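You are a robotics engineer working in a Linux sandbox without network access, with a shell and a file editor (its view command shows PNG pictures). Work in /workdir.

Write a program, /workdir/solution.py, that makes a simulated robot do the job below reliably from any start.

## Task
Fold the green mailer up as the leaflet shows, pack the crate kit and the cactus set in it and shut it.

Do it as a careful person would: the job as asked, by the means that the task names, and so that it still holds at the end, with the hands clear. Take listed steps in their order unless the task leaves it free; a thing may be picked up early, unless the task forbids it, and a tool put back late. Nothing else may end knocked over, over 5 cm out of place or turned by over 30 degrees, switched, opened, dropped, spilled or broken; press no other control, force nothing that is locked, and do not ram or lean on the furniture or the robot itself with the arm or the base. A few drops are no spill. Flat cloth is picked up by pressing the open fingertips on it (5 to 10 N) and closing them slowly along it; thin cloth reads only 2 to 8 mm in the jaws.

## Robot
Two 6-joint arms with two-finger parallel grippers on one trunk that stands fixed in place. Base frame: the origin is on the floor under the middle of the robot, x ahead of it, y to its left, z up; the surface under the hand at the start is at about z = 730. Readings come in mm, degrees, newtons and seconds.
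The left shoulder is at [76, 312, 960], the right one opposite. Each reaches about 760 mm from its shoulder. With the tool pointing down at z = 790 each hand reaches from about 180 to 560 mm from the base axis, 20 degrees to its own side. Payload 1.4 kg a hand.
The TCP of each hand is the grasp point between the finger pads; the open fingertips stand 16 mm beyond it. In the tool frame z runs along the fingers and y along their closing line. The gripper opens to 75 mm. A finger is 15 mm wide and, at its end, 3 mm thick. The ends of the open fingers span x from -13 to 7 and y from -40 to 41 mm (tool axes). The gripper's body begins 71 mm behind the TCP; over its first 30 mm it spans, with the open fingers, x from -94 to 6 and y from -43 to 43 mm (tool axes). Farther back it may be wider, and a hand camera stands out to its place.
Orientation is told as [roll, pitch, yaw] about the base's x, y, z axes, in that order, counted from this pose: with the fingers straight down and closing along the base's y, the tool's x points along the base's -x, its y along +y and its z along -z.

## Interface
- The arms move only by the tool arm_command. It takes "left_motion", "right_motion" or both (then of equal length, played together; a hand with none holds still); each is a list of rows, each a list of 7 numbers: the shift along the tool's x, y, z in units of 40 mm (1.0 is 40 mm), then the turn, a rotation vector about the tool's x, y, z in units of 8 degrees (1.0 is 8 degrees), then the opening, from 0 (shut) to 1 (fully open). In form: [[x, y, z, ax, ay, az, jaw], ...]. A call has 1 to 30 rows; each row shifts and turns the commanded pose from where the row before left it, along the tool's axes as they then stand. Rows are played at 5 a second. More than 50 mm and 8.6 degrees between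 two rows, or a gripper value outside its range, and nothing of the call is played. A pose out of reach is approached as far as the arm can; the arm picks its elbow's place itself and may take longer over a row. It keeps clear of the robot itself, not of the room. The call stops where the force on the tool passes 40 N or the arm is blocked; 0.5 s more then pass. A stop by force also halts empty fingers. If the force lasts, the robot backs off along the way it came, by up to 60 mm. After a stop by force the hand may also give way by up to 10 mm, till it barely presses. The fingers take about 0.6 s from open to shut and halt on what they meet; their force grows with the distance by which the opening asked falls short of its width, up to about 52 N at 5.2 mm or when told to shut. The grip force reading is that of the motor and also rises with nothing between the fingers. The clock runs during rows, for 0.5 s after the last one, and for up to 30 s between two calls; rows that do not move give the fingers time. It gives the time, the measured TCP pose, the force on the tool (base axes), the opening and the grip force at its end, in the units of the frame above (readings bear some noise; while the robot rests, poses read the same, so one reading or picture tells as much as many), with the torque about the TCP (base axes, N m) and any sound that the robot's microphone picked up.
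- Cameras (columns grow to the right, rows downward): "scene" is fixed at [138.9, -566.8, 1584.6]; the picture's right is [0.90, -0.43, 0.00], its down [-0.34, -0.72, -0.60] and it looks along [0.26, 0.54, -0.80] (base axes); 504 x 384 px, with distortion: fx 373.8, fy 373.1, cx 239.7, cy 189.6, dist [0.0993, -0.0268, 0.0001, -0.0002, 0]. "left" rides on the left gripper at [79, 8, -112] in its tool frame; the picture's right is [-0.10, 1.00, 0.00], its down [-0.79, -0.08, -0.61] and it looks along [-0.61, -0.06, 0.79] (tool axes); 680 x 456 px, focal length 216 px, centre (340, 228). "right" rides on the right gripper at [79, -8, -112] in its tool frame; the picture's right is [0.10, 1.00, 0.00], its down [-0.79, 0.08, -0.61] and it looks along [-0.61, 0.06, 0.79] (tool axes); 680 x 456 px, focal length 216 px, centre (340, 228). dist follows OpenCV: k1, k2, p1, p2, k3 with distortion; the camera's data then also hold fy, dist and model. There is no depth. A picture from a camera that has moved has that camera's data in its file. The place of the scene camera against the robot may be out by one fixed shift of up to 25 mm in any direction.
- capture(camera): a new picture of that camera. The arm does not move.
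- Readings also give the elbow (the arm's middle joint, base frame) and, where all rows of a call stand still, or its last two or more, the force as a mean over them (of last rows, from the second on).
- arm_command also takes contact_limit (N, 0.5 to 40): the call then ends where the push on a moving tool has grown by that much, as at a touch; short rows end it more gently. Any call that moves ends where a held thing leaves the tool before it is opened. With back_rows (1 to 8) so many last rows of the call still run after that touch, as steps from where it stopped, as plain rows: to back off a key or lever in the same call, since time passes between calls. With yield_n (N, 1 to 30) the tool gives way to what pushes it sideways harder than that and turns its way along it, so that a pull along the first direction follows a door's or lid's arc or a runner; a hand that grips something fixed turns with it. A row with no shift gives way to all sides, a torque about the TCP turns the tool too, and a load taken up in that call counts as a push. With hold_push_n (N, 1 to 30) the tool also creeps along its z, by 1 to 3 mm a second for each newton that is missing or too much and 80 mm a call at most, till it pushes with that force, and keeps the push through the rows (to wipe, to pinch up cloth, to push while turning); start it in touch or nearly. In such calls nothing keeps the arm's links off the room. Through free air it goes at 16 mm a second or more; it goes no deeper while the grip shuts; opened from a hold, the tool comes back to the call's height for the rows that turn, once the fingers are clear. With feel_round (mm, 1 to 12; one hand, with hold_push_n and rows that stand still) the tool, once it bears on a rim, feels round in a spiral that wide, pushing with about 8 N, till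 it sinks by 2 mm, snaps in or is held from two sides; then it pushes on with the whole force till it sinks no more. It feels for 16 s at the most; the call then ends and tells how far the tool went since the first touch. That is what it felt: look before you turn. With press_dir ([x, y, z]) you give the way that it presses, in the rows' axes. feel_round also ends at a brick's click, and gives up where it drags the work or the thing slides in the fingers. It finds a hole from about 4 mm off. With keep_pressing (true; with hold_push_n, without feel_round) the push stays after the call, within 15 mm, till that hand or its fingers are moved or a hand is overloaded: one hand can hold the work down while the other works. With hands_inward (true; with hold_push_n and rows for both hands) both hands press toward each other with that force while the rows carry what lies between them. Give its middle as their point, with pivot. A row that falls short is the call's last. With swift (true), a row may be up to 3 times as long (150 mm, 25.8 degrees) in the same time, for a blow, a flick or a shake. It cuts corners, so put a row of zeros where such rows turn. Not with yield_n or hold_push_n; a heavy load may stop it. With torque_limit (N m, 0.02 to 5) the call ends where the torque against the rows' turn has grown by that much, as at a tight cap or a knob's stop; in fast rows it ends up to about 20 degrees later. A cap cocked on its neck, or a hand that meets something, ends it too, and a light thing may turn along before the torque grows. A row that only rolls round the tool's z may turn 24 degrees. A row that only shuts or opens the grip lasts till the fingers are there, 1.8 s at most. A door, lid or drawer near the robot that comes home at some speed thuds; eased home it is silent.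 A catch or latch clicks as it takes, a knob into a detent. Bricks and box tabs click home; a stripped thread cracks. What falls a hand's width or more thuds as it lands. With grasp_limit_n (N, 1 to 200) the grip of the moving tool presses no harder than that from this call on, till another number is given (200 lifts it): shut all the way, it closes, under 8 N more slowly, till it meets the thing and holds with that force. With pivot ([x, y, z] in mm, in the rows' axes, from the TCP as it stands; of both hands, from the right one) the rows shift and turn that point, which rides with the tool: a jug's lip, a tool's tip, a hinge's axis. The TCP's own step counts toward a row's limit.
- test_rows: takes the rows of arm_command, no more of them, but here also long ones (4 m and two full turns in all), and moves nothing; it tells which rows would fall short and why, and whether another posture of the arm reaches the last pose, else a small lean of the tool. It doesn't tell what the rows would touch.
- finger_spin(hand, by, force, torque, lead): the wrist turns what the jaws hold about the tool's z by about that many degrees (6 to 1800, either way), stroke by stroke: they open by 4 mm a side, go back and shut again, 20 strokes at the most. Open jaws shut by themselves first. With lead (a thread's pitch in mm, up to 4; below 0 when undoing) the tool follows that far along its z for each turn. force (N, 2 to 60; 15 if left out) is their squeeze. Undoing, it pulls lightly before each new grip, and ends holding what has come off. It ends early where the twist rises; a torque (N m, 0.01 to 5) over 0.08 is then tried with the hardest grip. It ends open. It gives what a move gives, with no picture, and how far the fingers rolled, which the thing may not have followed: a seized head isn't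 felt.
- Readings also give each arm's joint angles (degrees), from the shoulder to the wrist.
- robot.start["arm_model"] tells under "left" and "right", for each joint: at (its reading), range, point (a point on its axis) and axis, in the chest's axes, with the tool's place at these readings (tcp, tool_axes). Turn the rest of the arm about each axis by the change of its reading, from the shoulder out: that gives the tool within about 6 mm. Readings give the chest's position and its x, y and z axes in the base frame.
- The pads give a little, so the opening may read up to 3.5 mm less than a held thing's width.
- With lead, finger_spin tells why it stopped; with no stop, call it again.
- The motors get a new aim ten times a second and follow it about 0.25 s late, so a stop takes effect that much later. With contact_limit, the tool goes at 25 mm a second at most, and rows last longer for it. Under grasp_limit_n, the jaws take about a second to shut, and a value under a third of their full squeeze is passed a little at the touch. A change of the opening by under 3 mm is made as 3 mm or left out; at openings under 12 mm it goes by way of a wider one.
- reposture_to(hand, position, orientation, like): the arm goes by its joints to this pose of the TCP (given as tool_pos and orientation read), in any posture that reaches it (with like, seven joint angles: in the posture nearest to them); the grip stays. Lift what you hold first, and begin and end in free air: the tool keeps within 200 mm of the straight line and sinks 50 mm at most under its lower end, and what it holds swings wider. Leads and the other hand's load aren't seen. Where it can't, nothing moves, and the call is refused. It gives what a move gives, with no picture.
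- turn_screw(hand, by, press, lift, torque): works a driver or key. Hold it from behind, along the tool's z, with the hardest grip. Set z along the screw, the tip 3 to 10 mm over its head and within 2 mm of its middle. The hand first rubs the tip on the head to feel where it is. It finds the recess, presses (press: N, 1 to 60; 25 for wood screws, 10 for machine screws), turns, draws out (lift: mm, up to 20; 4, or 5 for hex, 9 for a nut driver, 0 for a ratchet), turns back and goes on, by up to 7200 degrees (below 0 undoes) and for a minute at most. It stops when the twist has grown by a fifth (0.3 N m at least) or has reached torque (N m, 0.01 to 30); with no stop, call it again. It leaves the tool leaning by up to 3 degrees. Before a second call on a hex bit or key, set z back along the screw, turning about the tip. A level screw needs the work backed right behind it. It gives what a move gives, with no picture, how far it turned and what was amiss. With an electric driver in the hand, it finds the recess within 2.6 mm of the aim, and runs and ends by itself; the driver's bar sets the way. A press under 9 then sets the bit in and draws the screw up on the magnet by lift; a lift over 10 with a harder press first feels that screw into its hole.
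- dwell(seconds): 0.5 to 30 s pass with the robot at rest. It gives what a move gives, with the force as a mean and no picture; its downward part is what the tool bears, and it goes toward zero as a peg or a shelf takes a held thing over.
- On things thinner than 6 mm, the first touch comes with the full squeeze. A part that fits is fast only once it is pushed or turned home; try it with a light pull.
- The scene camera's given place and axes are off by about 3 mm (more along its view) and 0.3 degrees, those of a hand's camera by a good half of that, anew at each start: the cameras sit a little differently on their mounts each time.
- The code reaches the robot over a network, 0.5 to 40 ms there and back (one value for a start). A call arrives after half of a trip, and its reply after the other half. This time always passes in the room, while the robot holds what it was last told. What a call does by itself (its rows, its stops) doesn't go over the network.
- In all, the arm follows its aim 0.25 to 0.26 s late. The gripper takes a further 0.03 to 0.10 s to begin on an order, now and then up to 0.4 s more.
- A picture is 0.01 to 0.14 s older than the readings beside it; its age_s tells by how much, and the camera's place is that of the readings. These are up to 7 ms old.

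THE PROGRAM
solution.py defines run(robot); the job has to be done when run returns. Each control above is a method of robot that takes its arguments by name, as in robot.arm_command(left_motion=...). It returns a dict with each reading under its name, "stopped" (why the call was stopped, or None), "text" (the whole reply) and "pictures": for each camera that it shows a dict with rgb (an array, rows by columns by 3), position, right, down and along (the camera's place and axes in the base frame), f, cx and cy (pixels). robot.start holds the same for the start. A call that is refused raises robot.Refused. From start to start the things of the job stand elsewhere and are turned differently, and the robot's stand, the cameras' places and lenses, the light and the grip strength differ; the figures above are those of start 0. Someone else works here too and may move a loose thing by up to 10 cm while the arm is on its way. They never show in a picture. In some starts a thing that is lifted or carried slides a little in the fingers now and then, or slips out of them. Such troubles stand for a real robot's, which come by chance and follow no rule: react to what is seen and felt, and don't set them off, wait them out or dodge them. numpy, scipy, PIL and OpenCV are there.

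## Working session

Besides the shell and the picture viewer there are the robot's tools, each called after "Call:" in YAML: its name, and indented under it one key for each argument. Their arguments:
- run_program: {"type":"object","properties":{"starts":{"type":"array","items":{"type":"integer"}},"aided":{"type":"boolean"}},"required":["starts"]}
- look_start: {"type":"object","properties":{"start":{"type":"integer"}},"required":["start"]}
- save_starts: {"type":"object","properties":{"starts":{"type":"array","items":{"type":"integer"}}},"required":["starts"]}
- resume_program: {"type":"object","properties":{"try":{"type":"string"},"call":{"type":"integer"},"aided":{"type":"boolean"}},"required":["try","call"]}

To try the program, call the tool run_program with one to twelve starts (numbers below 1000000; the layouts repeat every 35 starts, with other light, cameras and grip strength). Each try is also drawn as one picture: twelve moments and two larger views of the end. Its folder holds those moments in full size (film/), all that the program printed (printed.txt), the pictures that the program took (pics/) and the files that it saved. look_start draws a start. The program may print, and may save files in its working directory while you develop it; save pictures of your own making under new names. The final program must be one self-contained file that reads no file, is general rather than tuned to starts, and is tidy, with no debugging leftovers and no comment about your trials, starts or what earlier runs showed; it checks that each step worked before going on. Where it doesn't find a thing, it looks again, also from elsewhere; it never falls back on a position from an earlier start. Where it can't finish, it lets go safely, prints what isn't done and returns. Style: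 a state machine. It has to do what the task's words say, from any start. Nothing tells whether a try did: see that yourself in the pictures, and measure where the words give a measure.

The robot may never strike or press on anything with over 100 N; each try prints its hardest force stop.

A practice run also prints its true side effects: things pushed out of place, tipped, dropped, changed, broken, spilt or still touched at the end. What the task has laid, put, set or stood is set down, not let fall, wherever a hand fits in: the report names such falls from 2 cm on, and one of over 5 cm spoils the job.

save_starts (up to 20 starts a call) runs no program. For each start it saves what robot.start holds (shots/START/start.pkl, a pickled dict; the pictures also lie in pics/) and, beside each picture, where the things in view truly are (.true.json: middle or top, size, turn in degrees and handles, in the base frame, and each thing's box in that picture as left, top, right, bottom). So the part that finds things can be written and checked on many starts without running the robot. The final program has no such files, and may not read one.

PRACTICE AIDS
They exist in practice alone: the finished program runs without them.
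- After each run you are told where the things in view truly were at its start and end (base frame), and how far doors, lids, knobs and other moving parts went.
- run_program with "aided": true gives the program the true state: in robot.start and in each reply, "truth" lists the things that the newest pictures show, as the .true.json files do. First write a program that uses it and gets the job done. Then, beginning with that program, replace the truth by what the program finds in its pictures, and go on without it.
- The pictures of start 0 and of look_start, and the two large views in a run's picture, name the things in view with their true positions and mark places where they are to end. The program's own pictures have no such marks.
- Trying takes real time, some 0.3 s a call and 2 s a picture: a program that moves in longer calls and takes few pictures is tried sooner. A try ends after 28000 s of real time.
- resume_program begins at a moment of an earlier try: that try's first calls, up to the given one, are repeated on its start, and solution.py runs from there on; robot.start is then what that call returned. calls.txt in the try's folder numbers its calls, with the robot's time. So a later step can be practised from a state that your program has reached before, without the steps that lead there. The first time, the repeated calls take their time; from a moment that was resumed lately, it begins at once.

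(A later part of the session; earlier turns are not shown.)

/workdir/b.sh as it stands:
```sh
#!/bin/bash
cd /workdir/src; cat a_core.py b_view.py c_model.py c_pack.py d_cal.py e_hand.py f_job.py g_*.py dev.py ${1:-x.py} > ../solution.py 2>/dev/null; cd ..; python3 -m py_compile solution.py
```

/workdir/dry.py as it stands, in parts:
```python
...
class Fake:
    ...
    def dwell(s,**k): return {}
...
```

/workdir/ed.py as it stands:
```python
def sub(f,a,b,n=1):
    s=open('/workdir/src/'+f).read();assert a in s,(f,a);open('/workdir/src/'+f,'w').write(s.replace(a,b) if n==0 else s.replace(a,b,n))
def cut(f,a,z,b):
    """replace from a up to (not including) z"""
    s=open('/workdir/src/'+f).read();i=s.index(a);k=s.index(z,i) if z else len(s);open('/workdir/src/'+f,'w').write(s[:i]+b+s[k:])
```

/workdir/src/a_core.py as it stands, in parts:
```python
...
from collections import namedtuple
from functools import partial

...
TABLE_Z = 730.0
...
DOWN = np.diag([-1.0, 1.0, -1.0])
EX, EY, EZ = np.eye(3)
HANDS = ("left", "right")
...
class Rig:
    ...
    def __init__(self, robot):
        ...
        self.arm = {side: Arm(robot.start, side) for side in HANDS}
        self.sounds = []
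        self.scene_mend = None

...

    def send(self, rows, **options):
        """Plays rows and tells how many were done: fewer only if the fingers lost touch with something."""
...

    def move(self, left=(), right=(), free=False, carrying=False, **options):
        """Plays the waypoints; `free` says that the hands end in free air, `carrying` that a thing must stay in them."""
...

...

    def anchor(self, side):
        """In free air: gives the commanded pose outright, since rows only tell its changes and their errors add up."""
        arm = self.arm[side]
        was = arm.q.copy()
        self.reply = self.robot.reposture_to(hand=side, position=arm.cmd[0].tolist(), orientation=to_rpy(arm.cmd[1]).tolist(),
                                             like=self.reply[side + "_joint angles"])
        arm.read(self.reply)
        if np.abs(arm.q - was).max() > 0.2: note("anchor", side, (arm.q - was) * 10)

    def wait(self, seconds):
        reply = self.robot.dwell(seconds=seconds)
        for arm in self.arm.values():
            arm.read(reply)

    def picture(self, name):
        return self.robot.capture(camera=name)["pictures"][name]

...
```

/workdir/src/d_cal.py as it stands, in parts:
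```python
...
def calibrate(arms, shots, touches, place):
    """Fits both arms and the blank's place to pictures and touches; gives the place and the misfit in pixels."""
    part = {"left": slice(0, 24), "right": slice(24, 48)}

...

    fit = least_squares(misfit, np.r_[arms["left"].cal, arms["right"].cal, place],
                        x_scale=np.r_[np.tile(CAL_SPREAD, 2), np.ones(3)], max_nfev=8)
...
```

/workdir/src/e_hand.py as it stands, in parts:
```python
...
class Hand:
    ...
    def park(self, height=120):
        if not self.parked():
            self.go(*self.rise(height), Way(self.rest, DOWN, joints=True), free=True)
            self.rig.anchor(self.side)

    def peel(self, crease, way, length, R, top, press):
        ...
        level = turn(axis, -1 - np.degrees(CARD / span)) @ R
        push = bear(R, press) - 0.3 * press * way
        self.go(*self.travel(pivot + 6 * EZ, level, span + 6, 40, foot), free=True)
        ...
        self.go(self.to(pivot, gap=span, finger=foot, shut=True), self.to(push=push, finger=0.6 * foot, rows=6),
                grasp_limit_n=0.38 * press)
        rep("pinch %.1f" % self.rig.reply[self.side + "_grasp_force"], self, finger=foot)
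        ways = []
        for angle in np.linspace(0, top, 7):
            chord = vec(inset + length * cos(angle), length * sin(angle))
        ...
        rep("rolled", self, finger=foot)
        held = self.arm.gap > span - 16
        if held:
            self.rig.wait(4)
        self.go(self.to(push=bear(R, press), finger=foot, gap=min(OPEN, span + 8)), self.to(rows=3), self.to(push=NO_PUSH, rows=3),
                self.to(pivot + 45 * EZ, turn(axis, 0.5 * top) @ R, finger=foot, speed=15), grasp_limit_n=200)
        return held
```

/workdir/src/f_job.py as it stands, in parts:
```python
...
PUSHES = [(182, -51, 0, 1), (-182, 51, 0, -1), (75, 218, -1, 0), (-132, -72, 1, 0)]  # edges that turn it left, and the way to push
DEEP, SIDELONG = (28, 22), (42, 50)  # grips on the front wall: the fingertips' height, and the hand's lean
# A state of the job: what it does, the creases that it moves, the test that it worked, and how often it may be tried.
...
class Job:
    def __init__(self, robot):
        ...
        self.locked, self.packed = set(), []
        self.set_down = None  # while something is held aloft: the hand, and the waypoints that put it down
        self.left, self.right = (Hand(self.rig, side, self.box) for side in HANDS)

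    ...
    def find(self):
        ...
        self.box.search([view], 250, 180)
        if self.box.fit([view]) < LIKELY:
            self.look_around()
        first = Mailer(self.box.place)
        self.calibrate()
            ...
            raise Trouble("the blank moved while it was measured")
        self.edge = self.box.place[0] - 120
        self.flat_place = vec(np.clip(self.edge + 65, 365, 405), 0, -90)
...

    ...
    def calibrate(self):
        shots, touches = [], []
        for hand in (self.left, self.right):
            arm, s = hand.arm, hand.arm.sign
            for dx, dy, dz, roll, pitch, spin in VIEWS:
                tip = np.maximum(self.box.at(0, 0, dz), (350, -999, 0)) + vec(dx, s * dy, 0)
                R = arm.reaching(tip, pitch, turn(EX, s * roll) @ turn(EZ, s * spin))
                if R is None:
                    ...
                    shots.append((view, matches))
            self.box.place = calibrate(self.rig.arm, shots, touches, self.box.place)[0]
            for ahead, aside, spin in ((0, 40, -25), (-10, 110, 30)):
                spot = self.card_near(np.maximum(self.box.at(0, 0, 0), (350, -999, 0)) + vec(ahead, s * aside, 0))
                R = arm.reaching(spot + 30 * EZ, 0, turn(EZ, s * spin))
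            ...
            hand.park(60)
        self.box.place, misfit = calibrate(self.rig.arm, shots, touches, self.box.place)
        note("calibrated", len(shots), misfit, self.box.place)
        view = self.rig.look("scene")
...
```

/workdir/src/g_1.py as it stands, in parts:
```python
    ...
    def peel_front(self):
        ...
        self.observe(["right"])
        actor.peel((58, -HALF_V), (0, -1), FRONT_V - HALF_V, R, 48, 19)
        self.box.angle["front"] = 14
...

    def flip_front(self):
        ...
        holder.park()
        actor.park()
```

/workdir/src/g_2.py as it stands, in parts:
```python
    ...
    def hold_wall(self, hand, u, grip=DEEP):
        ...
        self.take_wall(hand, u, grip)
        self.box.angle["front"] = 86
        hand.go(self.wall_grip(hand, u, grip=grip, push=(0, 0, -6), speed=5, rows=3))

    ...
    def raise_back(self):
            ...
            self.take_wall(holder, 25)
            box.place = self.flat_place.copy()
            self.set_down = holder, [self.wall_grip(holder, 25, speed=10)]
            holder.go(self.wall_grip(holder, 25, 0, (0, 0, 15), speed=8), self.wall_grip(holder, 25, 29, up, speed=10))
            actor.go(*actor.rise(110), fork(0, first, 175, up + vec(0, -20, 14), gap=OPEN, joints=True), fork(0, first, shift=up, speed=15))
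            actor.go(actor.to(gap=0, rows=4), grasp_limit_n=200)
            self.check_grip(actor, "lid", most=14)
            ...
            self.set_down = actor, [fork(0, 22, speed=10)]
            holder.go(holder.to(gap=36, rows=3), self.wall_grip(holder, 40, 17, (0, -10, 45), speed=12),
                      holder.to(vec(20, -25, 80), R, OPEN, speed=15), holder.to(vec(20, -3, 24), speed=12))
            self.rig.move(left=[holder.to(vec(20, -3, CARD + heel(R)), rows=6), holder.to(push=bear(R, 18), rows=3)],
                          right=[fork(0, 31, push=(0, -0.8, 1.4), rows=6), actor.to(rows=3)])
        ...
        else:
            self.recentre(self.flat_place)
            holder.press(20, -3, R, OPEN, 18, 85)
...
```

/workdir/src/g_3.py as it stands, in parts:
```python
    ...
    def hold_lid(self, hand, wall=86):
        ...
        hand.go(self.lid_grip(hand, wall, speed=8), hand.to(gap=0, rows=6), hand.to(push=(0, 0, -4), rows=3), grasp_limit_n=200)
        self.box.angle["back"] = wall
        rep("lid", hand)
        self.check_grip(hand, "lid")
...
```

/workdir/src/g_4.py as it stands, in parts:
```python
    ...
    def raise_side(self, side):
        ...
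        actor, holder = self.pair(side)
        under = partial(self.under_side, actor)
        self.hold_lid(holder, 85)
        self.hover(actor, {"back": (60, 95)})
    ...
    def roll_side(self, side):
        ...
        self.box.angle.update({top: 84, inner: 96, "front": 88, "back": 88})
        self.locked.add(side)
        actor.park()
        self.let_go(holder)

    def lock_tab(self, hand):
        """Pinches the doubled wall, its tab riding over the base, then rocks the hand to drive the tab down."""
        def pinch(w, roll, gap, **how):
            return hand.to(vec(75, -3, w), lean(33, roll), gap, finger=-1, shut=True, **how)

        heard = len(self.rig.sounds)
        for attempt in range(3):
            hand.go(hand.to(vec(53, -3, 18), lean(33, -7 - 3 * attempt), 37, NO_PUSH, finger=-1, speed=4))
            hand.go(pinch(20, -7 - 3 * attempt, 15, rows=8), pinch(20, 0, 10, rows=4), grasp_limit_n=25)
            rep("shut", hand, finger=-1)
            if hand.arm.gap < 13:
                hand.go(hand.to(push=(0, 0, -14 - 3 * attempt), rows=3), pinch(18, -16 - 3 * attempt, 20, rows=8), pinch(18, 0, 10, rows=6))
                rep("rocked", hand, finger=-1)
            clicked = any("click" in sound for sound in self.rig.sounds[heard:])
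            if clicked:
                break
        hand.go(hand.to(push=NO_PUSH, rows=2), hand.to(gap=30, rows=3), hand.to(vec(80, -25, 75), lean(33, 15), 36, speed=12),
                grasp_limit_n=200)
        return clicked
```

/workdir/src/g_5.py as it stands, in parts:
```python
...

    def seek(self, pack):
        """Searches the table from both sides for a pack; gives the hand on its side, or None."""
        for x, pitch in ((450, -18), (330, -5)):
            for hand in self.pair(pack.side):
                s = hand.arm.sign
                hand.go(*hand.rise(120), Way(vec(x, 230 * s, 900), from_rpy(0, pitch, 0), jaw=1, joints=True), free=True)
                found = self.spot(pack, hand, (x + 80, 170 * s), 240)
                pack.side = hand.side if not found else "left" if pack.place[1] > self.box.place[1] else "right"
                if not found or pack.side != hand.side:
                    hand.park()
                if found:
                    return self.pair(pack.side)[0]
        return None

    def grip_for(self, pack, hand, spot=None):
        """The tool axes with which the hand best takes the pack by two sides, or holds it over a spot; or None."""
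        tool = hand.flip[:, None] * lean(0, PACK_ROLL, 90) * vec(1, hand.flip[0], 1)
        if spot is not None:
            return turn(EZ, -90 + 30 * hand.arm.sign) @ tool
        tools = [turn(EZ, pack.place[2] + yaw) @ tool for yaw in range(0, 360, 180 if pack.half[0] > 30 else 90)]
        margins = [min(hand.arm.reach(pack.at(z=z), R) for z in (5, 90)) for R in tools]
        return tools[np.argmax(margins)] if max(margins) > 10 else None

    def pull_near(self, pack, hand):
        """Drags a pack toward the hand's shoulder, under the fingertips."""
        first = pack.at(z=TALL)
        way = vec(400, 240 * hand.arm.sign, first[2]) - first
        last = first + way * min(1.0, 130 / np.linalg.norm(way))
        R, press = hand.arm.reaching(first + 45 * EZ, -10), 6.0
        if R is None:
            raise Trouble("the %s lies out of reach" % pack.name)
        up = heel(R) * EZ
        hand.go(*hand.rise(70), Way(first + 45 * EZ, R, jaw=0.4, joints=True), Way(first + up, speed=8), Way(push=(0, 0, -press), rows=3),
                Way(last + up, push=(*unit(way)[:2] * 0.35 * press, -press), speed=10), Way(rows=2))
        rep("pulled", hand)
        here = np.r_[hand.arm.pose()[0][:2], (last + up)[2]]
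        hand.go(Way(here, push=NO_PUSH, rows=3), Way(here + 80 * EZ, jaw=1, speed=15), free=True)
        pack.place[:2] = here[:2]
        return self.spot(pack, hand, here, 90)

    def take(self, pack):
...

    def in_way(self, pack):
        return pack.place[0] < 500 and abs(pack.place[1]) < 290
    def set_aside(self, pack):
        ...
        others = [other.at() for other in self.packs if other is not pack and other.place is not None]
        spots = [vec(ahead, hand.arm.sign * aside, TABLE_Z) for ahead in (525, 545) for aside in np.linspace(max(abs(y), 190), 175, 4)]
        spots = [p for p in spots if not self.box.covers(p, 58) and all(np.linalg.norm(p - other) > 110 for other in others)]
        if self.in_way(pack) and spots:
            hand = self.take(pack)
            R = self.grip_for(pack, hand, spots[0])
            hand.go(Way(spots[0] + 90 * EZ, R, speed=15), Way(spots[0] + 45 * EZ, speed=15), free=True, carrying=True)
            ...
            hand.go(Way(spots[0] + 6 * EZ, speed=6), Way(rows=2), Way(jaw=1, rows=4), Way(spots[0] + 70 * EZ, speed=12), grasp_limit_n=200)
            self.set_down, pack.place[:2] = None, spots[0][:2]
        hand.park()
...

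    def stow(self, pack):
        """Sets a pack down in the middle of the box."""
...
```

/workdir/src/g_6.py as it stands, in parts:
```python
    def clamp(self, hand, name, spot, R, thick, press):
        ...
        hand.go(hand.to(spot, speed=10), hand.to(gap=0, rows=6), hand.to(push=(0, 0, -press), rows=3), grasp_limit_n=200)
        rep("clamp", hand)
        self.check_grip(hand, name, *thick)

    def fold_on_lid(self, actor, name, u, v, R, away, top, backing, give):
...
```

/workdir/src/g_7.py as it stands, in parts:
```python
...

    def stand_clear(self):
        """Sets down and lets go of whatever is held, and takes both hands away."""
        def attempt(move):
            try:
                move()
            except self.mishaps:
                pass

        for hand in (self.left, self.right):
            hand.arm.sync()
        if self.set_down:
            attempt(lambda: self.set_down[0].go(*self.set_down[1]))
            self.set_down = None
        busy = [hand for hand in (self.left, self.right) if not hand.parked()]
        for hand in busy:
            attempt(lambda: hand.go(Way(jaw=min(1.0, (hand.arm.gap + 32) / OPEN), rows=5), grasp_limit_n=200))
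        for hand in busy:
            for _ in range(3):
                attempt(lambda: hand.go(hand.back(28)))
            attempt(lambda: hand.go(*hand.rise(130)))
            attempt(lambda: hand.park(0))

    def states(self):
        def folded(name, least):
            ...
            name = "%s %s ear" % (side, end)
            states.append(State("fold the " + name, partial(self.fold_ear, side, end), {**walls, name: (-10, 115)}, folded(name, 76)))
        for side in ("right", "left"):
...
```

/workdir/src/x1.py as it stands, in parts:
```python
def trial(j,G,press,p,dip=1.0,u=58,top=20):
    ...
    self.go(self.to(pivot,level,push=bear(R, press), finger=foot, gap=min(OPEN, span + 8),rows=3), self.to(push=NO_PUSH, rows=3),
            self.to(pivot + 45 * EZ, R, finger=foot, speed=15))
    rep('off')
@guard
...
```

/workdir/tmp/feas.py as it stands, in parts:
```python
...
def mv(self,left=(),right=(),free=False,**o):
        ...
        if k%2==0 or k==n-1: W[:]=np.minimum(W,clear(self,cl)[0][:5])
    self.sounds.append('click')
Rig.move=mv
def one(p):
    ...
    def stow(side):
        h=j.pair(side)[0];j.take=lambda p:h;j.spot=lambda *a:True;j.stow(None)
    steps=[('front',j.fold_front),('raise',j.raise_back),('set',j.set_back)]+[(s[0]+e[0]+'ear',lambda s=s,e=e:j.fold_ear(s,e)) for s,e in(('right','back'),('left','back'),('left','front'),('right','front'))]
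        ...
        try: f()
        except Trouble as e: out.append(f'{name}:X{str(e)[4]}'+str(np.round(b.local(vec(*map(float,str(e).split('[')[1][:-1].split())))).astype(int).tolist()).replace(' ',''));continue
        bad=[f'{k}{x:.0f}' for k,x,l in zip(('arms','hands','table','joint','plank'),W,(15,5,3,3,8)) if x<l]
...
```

```bash
cd /workdir && cat > tmp/e1.py <<'E'
from ed import *
# --- rig: stops and shortfalls
cut('a_core.py','    def send(self, rows, **options):','    def move(self','''    def take_in(self, reply):
        self.reply = reply
        self.clicks += reply["text"].count("click")
        for arm in self.arm.values():
            arm.read(reply)

    def send(self, rows, **options):
        """Plays rows and tells how many were done: fewer only if the fingers lost touch with something."""
        self.take_in(self.robot.arm_command(**{side + "_motion": r for side, r in rows.items()}, **options))
        stop, text = self.reply["stopped"], self.reply["text"]
        if not stop:
            if any(float(x) > 7 for pair in re.findall(r"short by ([\\d.]+) mm and ([\\d.]+)", text) for x in pair):
                raise Trouble("a pose is out of reach")
            return max(len(r) for r in rows.values())
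        for arm in self.arm.values():  # a stop resets the commanded poses of both arms
            arm.cmd = arm.read_pose
        for side in rows:
            self.arm[side].sync()
        if "left the tool" not in stop:
            raise Trouble("a move was cut short: " + stop)
        for side in set(HANDS) - set(rows):
            self.send({side: [self.arm[side].row_to(self.arm[side].q_cmd) for _ in range(3)]})
        return int(re.search(r"stopped in row (\\d+)", text + "stopped in row 1").group(1)) - 1

''')
sub('a_core.py','        self.sounds = []\n','        self.clicks = 0\n')
cut('a_core.py','    def anchor(self, side):','    def picture(','''    def anchor(self, side):
        """Gives the commanded pose outright, since rows only tell its changes and their errors add up."""
        place, R = self.arm[side].cmd
        with suppress(self.robot.Refused):
            self.take_in(self.robot.reposture_to(hand=side, position=place.tolist(), orientation=to_rpy(R).tolist(),
                                                 like=self.reply[side + "_joint angles"]))

    def halt(self, side):
        """Lets an arm stay where it is, without pushing."""
        self.arm[side].sync()
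        self.anchor(side)

    def wait(self, seconds):
        self.take_in(self.robot.dwell(seconds=seconds))

''')
sub('a_core.py','from functools','from contextlib import suppress\nfrom functools')
# --- park lifts the grip limit; peel
sub('e_hand.py','Way(self.rest, DOWN, joints=True), free=True)','Way(self.rest, DOWN, joints=True), free=True, grasp_limit_n=200)')
sub('e_hand.py','push = bear(R, press) - 0.3 * press * way','push = bear(R, press) - 2 * way')
sub('e_hand.py','grasp_limit_n=0.38 * press','grasp_limit_n=0.5 * press')
sub('e_hand.py','for angle in np.linspace(0, top, 7):','for angle in (1.5, 3, 4.5, 6, 9, *np.linspace(14, top, 5)):')
sub('e_hand.py','''finger=foot, speed=15), grasp_limit_n=200)
        return held''','''finger=foot, speed=15))
        self.go(self.to(), grasp_limit_n=200)''')
sub('e_hand.py','''        held = self.arm.gap > span - 16
        if held:''','''        if self.arm.gap > span - 16:''')
sub('g_1.py','R, 48, 19)','R, 48, 23)')
# --- find
cut('f_job.py','        if self.box.fit([view]) < LIKELY:\n            self.look_around()\n        first','        self.edge = self.box','''        share, first = self.box.fit([view]), Mailer(self.box.place)
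        if share < LIKELY:
            self.look_around()
        self.calibrate()
        after = Mailer(first.place)
        still = after.fit([View("scene", self.rig.picture("scene"), self.rig.arm)])
        note("stayed", first.place, after.place, share, still)
        if share > LIKELY and (still < 0.7 * share or np.abs((after.place - first.place) * (1, 1, 3)).max() > 10):
            raise Trouble("the blank moved while it was measured")
''')
sub('f_job.py','''        shots, touches = [], []
        for hand in (self.left, self.right):
            arm, s = hand.arm, hand.arm.sign
''','''        shots, touches = [], []
        for arm in self.rig.arm.values():
            arm.cal = CAL_MEAN.copy()
        for hand in (self.left, self.right):
            arm, s = hand.arm, hand.arm.sign
''')
sub('f_job.py','self.box.place = calibrate(self.rig.arm, shots, touches, self.box.place)[0]','''self.box.place = calibrate(self.rig.arm, shots, touches, self.box.place)
            if sum(view.arm is arm for view, _ in shots) < 4:
                raise Trouble("the %s camera's views of the blank do not agree" % hand.side)''')
sub('f_job.py','''self.box.place, misfit = calibrate(self.rig.arm, shots, touches, self.box.place)
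        note("calibrated", len(shots), misfit, self.box.place)''','''self.box.place = calibrate(self.rig.arm, shots, touches, self.box.place)''')
cut('d_cal.py','    fit = least_squares(misfit, np.r_[arms["left"].cal',None,'''    while shots:
        fit = least_squares(misfit, np.r_[arms["left"].cal, arms["right"].cal, place],
                            x_scale=np.r_[np.tile(CAL_SPREAD, 2), np.ones(3)], max_nfev=8)
        ends = np.cumsum([48 + len(touches)] + [len(n) for _, (_, _, n) in shots])
        pixels = [np.linalg.norm(errors) / 4 for errors in np.split(fit.fun, ends)[1:-1]]
        note("calibrated", np.round(pixels, 1).tolist(), fit.x[48:])
        if max(pixels) < 1.5:
            for side in HANDS:
                arms[side].cal = fit.x[part[side]]
            return fit.x[48:]
        del shots[int(np.argmax(pixels))]
    return place
''')
sub('d_cal.py','gives the place and the misfit in pixels.','drops pictures that disagree and gives the place.')
sub('f_job.py','''        self.set_down = None  #''','''        self.holder = None  # the hand that last held the mailer steady
        self.set_down = None  #''')
# --- back wall
sub('g_2.py','''        self.box.angle["front"] = 86
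''','''        self.holder, self.box.angle["front"] = hand, 86
''')
sub('g_2.py','''            box.place = self.flat_place.copy()
            self.set_down = holder, [self.wall_grip(holder, 25, speed=10)]
            holder.go(self.wall_grip(holder, 25, 0, (0, 0, 15), speed=8), self.wall_grip(holder, 25, 29, up, speed=10))
''','''            self.set_down = holder, [self.wall_grip(holder, 25, speed=10)]
            lift, box.place = self.wall_grip(holder, 25, 0, (0, 0, 15), speed=8), place
            holder.go(lift, self.wall_grip(holder, 25, 29, up, speed=10))
''')
sub('g_2.py','''        actor.park()
        if first < 28:''','''        place = np.maximum(self.flat_place, (380, 0, -90))
        actor.park()
        if first < 28:''')
sub('g_2.py','self.recentre(self.flat_place)','self.recentre(place)')
sub('g_2.py','''            holder.go(holder.to(gap=36, rows=3), self.wall_grip(holder, 40, 17, (0, -10, 45), speed=12),
                      holder.to(vec(20, -25, 80), R, OPEN, speed=15), holder.to(vec(20, -3, 24), speed=12))
''','''            rep("handed", actor, holder)
            holder.go(holder.to(gap=36, rows=3), self.wall_grip(holder, 40, 17, (0, -10, 45), speed=12),
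                      self.wall_grip(holder, 40, 8, (0, -8, 85), speed=12), holder.to(vec(20, 0, 105), R, speed=15),
                      holder.to(vec(20, 8, 50), gap=OPEN, speed=12))
            rep("released", actor, holder)
            holder.go(holder.to(vec(20, -3, 24), speed=12))
''')
sub('g_3.py','''        self.box.angle["back"] = wall
''','''        self.holder, self.box.angle["back"] = hand, wall
''')
sub('g_6.py','''        rep("clamp", hand)
''','''        rep("clamp", hand)
        self.holder = hand
''')
# --- lock
cut('g_4.py','    def lock_tab(self, hand):',None,'''    def lock_tab(self, hand):
        """Pinches the doubled wall, its tab riding over the base, rocks the hand to hook the tab into its slot, and
        presses the wall's top; tells whether the tab has clicked home."""
        def pinch(w, roll, gap, **how):
            return hand.to(vec(75, -3, w), lean(33, roll), gap, finger=-1, shut=True, **how)

        hand.go(hand.to(vec(53, -3, 18), lean(33, -7), 37, NO_PUSH, finger=-1, speed=4))
        hand.go(pinch(20, -7, 15, rows=8), pinch(20, 0, 10, rows=4), grasp_limit_n=25)
        rep("shut", hand, finger=-1)
        hooked = hand.arm.gap < 13
        if hooked:
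            hand.go(hand.to(push=(0, 0, -14), rows=3), pinch(18, -16, 20, rows=8), pinch(18, 0, 10, rows=6))
            rep("rocked", hand, finger=-1)
        hand.go(hand.to(push=NO_PUSH, rows=2), hand.to(gap=30, rows=3), hand.to(vec(80, -25, 85), lean(33, 10), 36, speed=12), free=True)
        rep("left", hand)
        R = lean(10, 4, 90)
        for u in (78, 73, 83) * hooked:
            if self.rig.clicks > self.heard:
                break
            hand.go(hand.to(vec(u, -4, 85), R, 0, speed=15), hand.to(vec(u, -2, 70), speed=8), free=True)
            self.rig.settle(hand.side)
            hand.go(hand.to(vec(u, -2, 61), speed=4), hand.to(push=bear(R, 22), rows=6), hand.to(rows=2))
            rep("pressed", hand)
            hand.go(hand.to(push=NO_PUSH, rows=4), hand.to(vec(u, -4, 85), speed=10))
        return self.rig.clicks > self.heard
''')
sub('g_4.py','''        self.locked.add(side)
''','''        self.locked.add(side)
        self.heard = self.rig.clicks
''')
sub('g_4.py','''        under = partial(self.under_side, actor)
        self.hold_lid(holder, 85)''','''        under, self.heard = partial(self.under_side, actor), self.rig.clicks
        self.hold_lid(holder, 85)''')
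sub('g_4.py','''        self.locked.add(side)
        self.heard = self.rig.clicks
''','''        self.locked.add(side)
''')
sub('f_job.py','''        self.holder = None''','''        self.heard = 0  # clicks before the side now worked on was raised
        self.holder = None''')
# --- stand clear
cut('g_7.py','    def stand_clear(self):','    def states(self):','''    def stand_clear(self):
        """Sets down and lets go of whatever is held, and takes both hands away, the one that holds the mailer last."""
        def attempt(hand, move):
            try:
                move()
            except self.mishaps:
                self.rig.halt(hand.side)

        for side in HANDS:
            self.rig.halt(side)
        if self.set_down:
            carrier, ways = self.set_down
            attempt(carrier, lambda: carrier.go(*ways))
            self.set_down = None
        for hand in sorted((self.left, self.right), key=lambda hand: hand is self.holder):
            if not hand.parked():
                attempt(hand, lambda: hand.go(Way(jaw=min(1.0, (hand.arm.gap + 32) / OPEN), rows=5)))
                for _ in range(3):
                    attempt(hand, lambda: hand.go(hand.back(28)))
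                attempt(hand, lambda: hand.go(*hand.rise(130)))
                attempt(hand, lambda: hand.park(0))

''')
sub('g_7.py','name: (-10, 115)}','name: (-70, 115)}')
# --- packs
cut('g_5.py','    def seek(self, pack):','    def in_way(','''    def seek(self, pack):
        """Searches the table from both sides for a pack; gives the hand on its side, or None."""
        for hand in self.pair(pack.side):
            s = hand.arm.sign
            for x, y, pitch, jaw, centre in SEARCHES:
                hand.go(*hand.rise(120), Way(vec(x, y * s, 900), from_rpy(0, pitch, 0), jaw=jaw, joints=True), free=True)
                if self.spot(pack, hand, vec(*centre) * (1, s), 240):
                    pack.side = "left" if pack.place[1] > self.box.place[1] else "right"
                    if pack.side != hand.side:
                        hand.park()
                    return self.pair(pack.side)[0]
            hand.park()
        return None

    def grip_for(self, pack, hand, spot=None):
        """The tool axes with which the hand best takes the pack by two sides, or holds it over a spot; or None."""
        def room(R):
            u, v, w = self.box.local(pack.at(z=7) + CORNERS @ R.T).T
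            apart = np.max([np.abs(u) - WING_U - 50, v - HALF_V - 20], 0).min() if self.locked else 99
            reach = min(hand.arm.reach(pack.at(z=z), R) for z in (5, 90))
            return reach > 10, min(apart, 20), reach

        tool = hand.flip[:, None] * lean(0, PACK_ROLL, 90) * vec(1, hand.flip[0], 1)
        if spot is not None:
            return turn(EZ, -90 + 30 * hand.arm.sign) @ tool
        best = max((turn(EZ, pack.place[2] + yaw) @ tool for yaw in range(0, 360, 180 if pack.half[0] > 30 else 90)), key=room)
        return best if room(best)[0] else None

    def pull_near(self, pack, hand):
        """Has a close look at a far pack and drags it nearer under the fingertips; tells whether it was there."""
        expected, press = pack.at(z=TALL), 7.0
        R = hand.arm.reaching(expected + 20 * EZ, -10)
        if R is None:
            raise Trouble("the %s lies out of reach" % pack.name)
        hand.go(*hand.rise(90), Way(expected - 80 * R[:, 2] + 25 * EZ, R, jaw=1, joints=True), free=True)
        if not self.spot(pack, hand, expected, 110):
            return False
        if np.linalg.norm(pack.at(z=TALL) - expected) > 35:
            return True
        first = pack.at(z=TALL + heel(R))
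        last = vec(520, hand.arm.sign * max(abs(first[1]) - 15, 160), first[2])
        way = unit(last - first)
        first = first - 6 * way
        hand.go(Way(first + 20 * EZ, R, jaw=0.3, speed=15), free=True)
        self.rig.settle(hand.side, within=1.5)
        hand.go(Way(first, speed=6), Way(push=(0, 0, -press), rows=3))
        rep("on top", hand)
        on_top = hand.arm.pose()[0][2] > first[2] - 9
        if on_top:
            hand.go(Way(last, push=(*(0.2 * press * way[:2]), -press), speed=9), Way(rows=2))
        rep("pulled", hand)
        here = np.r_[hand.arm.pose()[0][:2], first[2]]
        hand.go(Way(here, push=NO_PUSH, rows=3), Way(here + 70 * EZ, speed=15), free=True)
        pack.place[:2] = here[:2]
        return on_top

    def take(self, pack, hand):
        """Picks up a pack that has been seen on the table; gives the hand that holds it."""
        seen = True
        for _ in range(8):
            hand = hand if seen else self.seek(pack)
            if hand is None:
                raise Trouble("the %s is not in sight" % pack.name)
            R, expected = self.grip_for(pack, hand), pack.at()
            if R is None:
                seen = self.pull_near(pack, hand)
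                continue
            hand.go(*hand.rise(90), Way(pack.at(z=90), R, jaw=1, joints=True), Way(pack.at(z=55), speed=15), free=True)
            seen = self.spot(pack, hand, expected, 75)
            held = self.grip_for(pack, hand)
            if not seen or held is None or np.linalg.norm(pack.at() - expected) > 25 or held[:, 0] @ R[:, 0] < 0.85:
                continue
            width = 2 * pack.half[int(abs(held[:, 1] @ (pack.at(1) - pack.at())) < 0.7)]
            hand.go(Way(pack.at(z=28), held, speed=8), free=True)
            self.rig.settle(hand.side, within=1.5)
            hand.go(Way(pack.at(z=7), speed=6), Way(jaw=0, rows=7), grasp_limit_n=18)
            rep("gripped", hand)
            if abs(hand.arm.gap - width) < 5:
                self.set_down = hand, [Way(pack.at(z=45), held, joints=True), Way(pack.at(z=7), speed=8)]
                hand.go(Way(pack.at(z=45), speed=10), free=True, carrying=True)
                return hand
            hand.go(Way(jaw=1, rows=3), *hand.rise(90))
            seen = False
        raise Trouble("the %s cannot be picked up" % pack.name)

''')
sub('g_5.py','np.linspace(max(abs(y), 190), 175, 4)','np.linspace(max(abs(y) - 10, 175), 170, 4)')
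cut('g_5.py','            hand = self.take(pack)\n','            self.set_down, pack','''            hand = self.take(pack, hand)
            hand.go(Way(spots[0] + 45 * EZ, self.grip_for(pack, hand, spots[0]), speed=15), free=True, carrying=True)
            self.rig.settle(hand.side, within=1.5)
            hand.go(Way(spots[0] + 6 * EZ, speed=6), Way(rows=2), Way(jaw=1, rows=4), Way(spots[0] + 70 * EZ, speed=12))
''')
cut('g_5.py','    def stow(self, pack):',None,'''    def put_in(self, pack, hand, level):
        """Sets the pack that the hand holds down in the middle of the box."""
        R, width = lean(11, PACK_ROLL, 90), hand.arm.gap
        hand.go(hand.to(vec(235, 0, 55), R, joints=True), hand.to(vec(190, -50, 90), speed=20), hand.to(vec(120, -100, 100), speed=20),
                free=True, carrying=True)
        if self.observe([hand.side], {"lid": (-15, 25)}) < LIKELY:
            raise Trouble("the mailer is not in sight")
        if abs(hand.arm.gap - width) > 5:
            raise Trouble("the %s slipped from the fingers" % pack.name)
        self.set_down = None
        hand.go(hand.to(vec(0, -5, 85), speed=15), free=True, carrying=True)
        self.rig.settle(hand.side, within=1.5)
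        rep("over", hand)
        hand.go(hand.to(vec(0, 0, level + 30), speed=8), hand.to(vec(0, 1, level + 15), speed=5), hand.to(rows=2))
        rep("down", hand)
        hand.go(hand.to(gap=width + 6, rows=4), hand.to(vec(12, -2, 70), speed=10))

    def stow(self, pack):
        """Puts a pack in the box, if it lies on the table, and makes sure that it is in there."""
        hand, level = self.seek(pack), CARD + TALL * len(self.packed)
        if hand:
            hand = self.take(pack, hand)
            self.put_in(pack, hand, level)
        viewer, R = hand or self.pair(pack.side)[0], lean(11, PACK_ROLL, 90)
        viewer.go(*viewer.travel(vec(30, -12, 100), R, OPEN, 70 if hand else 120), free=True)
        found = self.spot(pack, viewer, self.box.at(0, 0, 0), 45, TABLE_Z + level)
        viewer.park()
        if not found and (not hand or self.seek(pack)):
            raise Trouble("the %s is not in the mailer" % pack.name)
        self.packed.append(pack)
''')
sub('f_job.py','DEEP, SIDELONG','''# Views in search of a pack: the hand's place (ahead, to its own side), pitch and opening, and the middle of what it searches.
SEARCHES = [(450, 230, -18, 1, (530, 170)), (560, 190, -35, 1, (640, 120)), (330, 230, -5, 0, (410, 170)), (520, 300, -25, 0, (600, 220))]
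DEEP, SIDELONG''')
E
python3 tmp/e1.py; sed -i "s/self.sounds.append('click')/self.clicks+=0/; s/j.take=lambda p:h;j.spot=lambda \*a:True;j.stow(None)/j.take=lambda p,h:h;j.seek=lambda p:h;j.spot=lambda *a:True;a=h.arm;a.q=a.q_aim=a.solve(vec(530,a.sign*170,775),j.grip_for(j.packs[0],h,1));j.stow(j.packs[0])/" tmp/feas.py; sed -i "s/except Trouble as e: out.append(f'{name}:X/except Trouble as e:\n            if 'tab is' not in str(e): out.append(f'{name}:X/" tmp/feas.py; ./b.sh; python3 tmp/feas.py "[(365,0),(385,0),(402,0),(415,15),(428,-15)]"
```

```text
(365, 0) set:plank-2 rroll:arms15 lroll:arms15 lwing:plank6 rwing:plank6
(385, 0) set:plank7
(402, 0) 
(415, 15) 
(428, -15) 
```

```bash
cd /workdir && ls && ls src && wc -l src/*.py && cat b.sh && cat src/x.py && cat src/dev.py
```

```text
__pycache__
b.sh
build.sh
crop.py
d.sh
dry.py
ed.py
film.py
l.sh
old
pics
runs
shots
show.py
side.py
solution.py
src
start0
t.sh
tmp
a_core.py
b_view.py
c_model.py
c_pack.py
d_cal.py
dev.py
dry_dev.py
e_hand.py
f_job.py
g_1.py
g_2.py
g_3.py
g_4.py
g_5.py
g_6.py
g_7.py
x.py
x1.py
   396 src/a_core.py
    99 src/b_view.py
   262 src/c_model.py
    98 src/c_pack.py
    55 src/d_cal.py
    98 src/dev.py
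    37 src/dry_dev.py
   142 src/e_hand.py
   118 src/f_job.py
   126 src/g_1.py
   111 src/g_2.py
    62 src/g_3.py
   104 src/g_4.py
   155 src/g_5.py
   114 src/g_6.py
   107 src/g_7.py
     3 src/x.py
    33 src/x1.py
  2120 total
#!/bin/bash
cd /workdir/src; cat a_core.py b_view.py c_model.py c_pack.py d_cal.py e_hand.py f_job.py g_*.py dev.py ${1:-x.py} > ../solution.py 2>/dev/null; cd ..; python3 -m py_compile solution.py
@guard
def run(robot):
    new(robot).work()


# ======================= dev helpers
import pickle, time, os, json
np.set_printoptions(precision=1,suppress=True,linewidth=200)
LOGF=None;DRY=False;JOB=None
def log(*a):
    global LOGF
    if DRY: return
    if LOGF is None: LOGF=open('log.txt','a')
    print(*[f'{x:.2f}' if isinstance(x,float) else x for x in a],file=LOGF,flush=True)
SHORT={'front wall':('F','front'),'back wall':('B','back'),'lid':('lid','lid'),'tuck flap':('tuck','tuck')}
for s_,c_ in(('left','L'),('right','R')):
    SHORT.update({s_+' '+a:(c_+b,s_+' '+c) for a,b,c in(('front ear','fe','front ear'),('back ear','be','back ear'),('outer wall','o','outer'),('wall top','t','top'),('inner wall','i','inner'),('lid wing','w','wing'))})
class Spy:
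    def __init__(s,robot,n=0):
        s.robot=robot;s.n=n;s.start=robot.start;s.Refused=robot.Refused;s.truth={};s.told={};s.last='';s.fresh={};s.t=0;s.take(robot.start)
    def take(s,r):
        s.t=r.get('t',s.t)
        if r.get('truth'):
            s.fresh={t['name']:t for t in r['truth']};s.truth.update(s.fresh)
    def __getattr__(s,k):
        f=getattr(s.robot,k)
        def g(**kw):
            old=s.fresh;r=f(**kw);s.n+=1;s.take(r)
            if k=='capture' and s.last=='capture': s.fresh={**old,**s.fresh}
            s.last=k
            if k=='arm_command':
                ex=[l[:150] for l in r['text'].split('\n') if not l.startswith(('left_','right_','chest','t:')) and 'joints allow' not in l and 'stops so far' not in l]
                if ex: log('   #',s.n,ex)
            return r
        return g
    def now(s): return {v[1]:s.truth['green mailer '+k]['now'] for k,v in SHORT.items() if 'green mailer '+k in s.truth}
    def angles(s):
        o=' '.join(f"{v[0]}={s.fresh['green mailer '+k]['now']:.0f}" for k,v in SHORT.items() if 'green mailer '+k in s.fresh and abs(s.fresh['green mailer '+k]['now']-s.told.get(k,0))>1.5)
        s.told.update({k:s.fresh['green mailer '+k]['now'] for k,v in SHORT.items() if v[0]+'=' in o})
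        m=s.fresh.get('green mailer')
        return o+(f" |{m['centre'][0]:.0f},{m['centre'][1]:.0f},{m['yaw']:.0f}"+(f" tilt {m['tilt']}" if m['tilt'] else '') if m else '')
def reg():
    import sys,types
    m=types.ModuleType('sol');m.__dict__.update(globals());sys.modules['sol']=m
    for v in list(globals().values()):
        if isinstance(v,type) and v.__module__==__name__: v.__module__='sol'
def save(name,job,tag=''):
    if DRY: return
    reg();r=job.rig.robot;job.rig.robot=None;m=job.mishaps;job.mishaps=None;v=job.views;job.views=[]
    pickle.dump((job,r.n),open(f'ck_{name}.pkl','wb'));job.rig.robot=r;job.mishaps=m;job.views=v
    if r.t>1650: raise SystemError('too long')
    log('CK',name,tag,'call',r.n,'t',int(r.t),time.strftime('%H:%M'),'cpu',int(time.process_time()))
def load(path,robot):
    global JOB
    reg();JOB,n=pickle.load(open('/workdir/runs/'+path,'rb'))
    JOB.rig.robot=Spy(robot,n);JOB.mishaps=(Trouble,robot.Refused);return JOB
def new(robot):
    global JOB
    JOB=Job(Spy(robot));return JOB
def note(*a,views=None,job=None,quiet=False,ranges=()):
    if DRY: return
    spy=JOB.rig.robot;t=spy.now()
    if views:
        b=JOB.box;reg()
        pickle.dump(([{k:x for k,x in v.__dict__.items() if k not in('green','mix','arm','shade')} for v in views],b.place,b.angle,t),open(f'ob_{spy.n:03d}.pkl','wb'))
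    if quiet: return
    if job:
        b=job.box;fr=[v for k,v in SHORT.items() if 'green mailer '+k in spy.fresh]
        log(spy.n,*a,b.place,' '.join(f'{v[0]}~{b.angle[v[1]]:.0f}' for v in SHORT.values() if v[1] in ranges or v in fr and abs(b.angle[v[1]]-t[v[1]])>4),'::',spy.angles())
    else: log(spy.n,*a)
def rep(tag,*hs,finger=0):
    if DRY: return
    f=lambda x:'('+','.join(f'{v:.0f}' for v in x)+')'
    log(JOB.rig.robot.n,tag,*[f"{h.side[0]}:{f(h.where(finger))} e{f(h.flip*(h.box.R.T@(h.arm.pose()[0]-h.arm.aim()[0])))} F{f(h.flip*(h.box.R.T@h.arm.force))} g{h.arm.gap:.0f}" for h in hs],'::',JOB.rig.robot.angles())
def mishap_note(e):
    import traceback
    if DRY: raise e
    log('MISHAP',str(e)[:150],[x.name for x in traceback.extract_tb(e.__traceback__)[1:] if x.name not in('go','move','send','plan')][-3:])
def cheat(job):
    if not DRY: job.box.angle.update(job.rig.robot.now())
def guard(f):
    def run(robot):
        try: f(robot)
        except Exception as e:
            if DRY: raise
            import traceback;log('EXC',repr(e)[:200],[f'{x.name}:{x.line[:50]}' for x in traceback.extract_tb(e.__traceback__)[1:] if x.name not in('go','move','send')][-3:])
    return run
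def drift(job,tag=''):
    rig=job.rig;Q={s:[] for s in HANDS};A=rig.arm
    for sg in (1,-1):
        rig.send({s:[A[s].row_to(A[s].q_aim+sg*d) for d in (1.2,2.5,2.5,1.2,0,0)] for s in HANDS})
        for s in HANDS: Q[s].append(A[s].q.copy());A[s].way[:]=-sg
    f=lambda x:' '.join(f'{v:.2f}' for v in x)
    log('drift',tag,*[f"{s[0]}: {f(np.mean(Q[s],0)-A[s].q_aim)} half {f((Q[s][0]-Q[s][1])/2)}" for s in HANDS])
def auto(robot,*paths):
    """loads the checkpoint that fits the resumed moment"""
    reg();best=[]
    for p in paths:
        j,n=pickle.load(open('/workdir/runs/'+p,'rb'));r=j.rig.reply;s=robot.start
        best.append((sum(np.abs(np.array(r[k+'_joint angles'])-s[k+'_joint angles']).sum() for k in HANDS)*10+abs(r['t']-s['t'])*.2,p))
    p=min(best)[1];log('LOAD',p,min(best)[0]);return load(p,robot)
```

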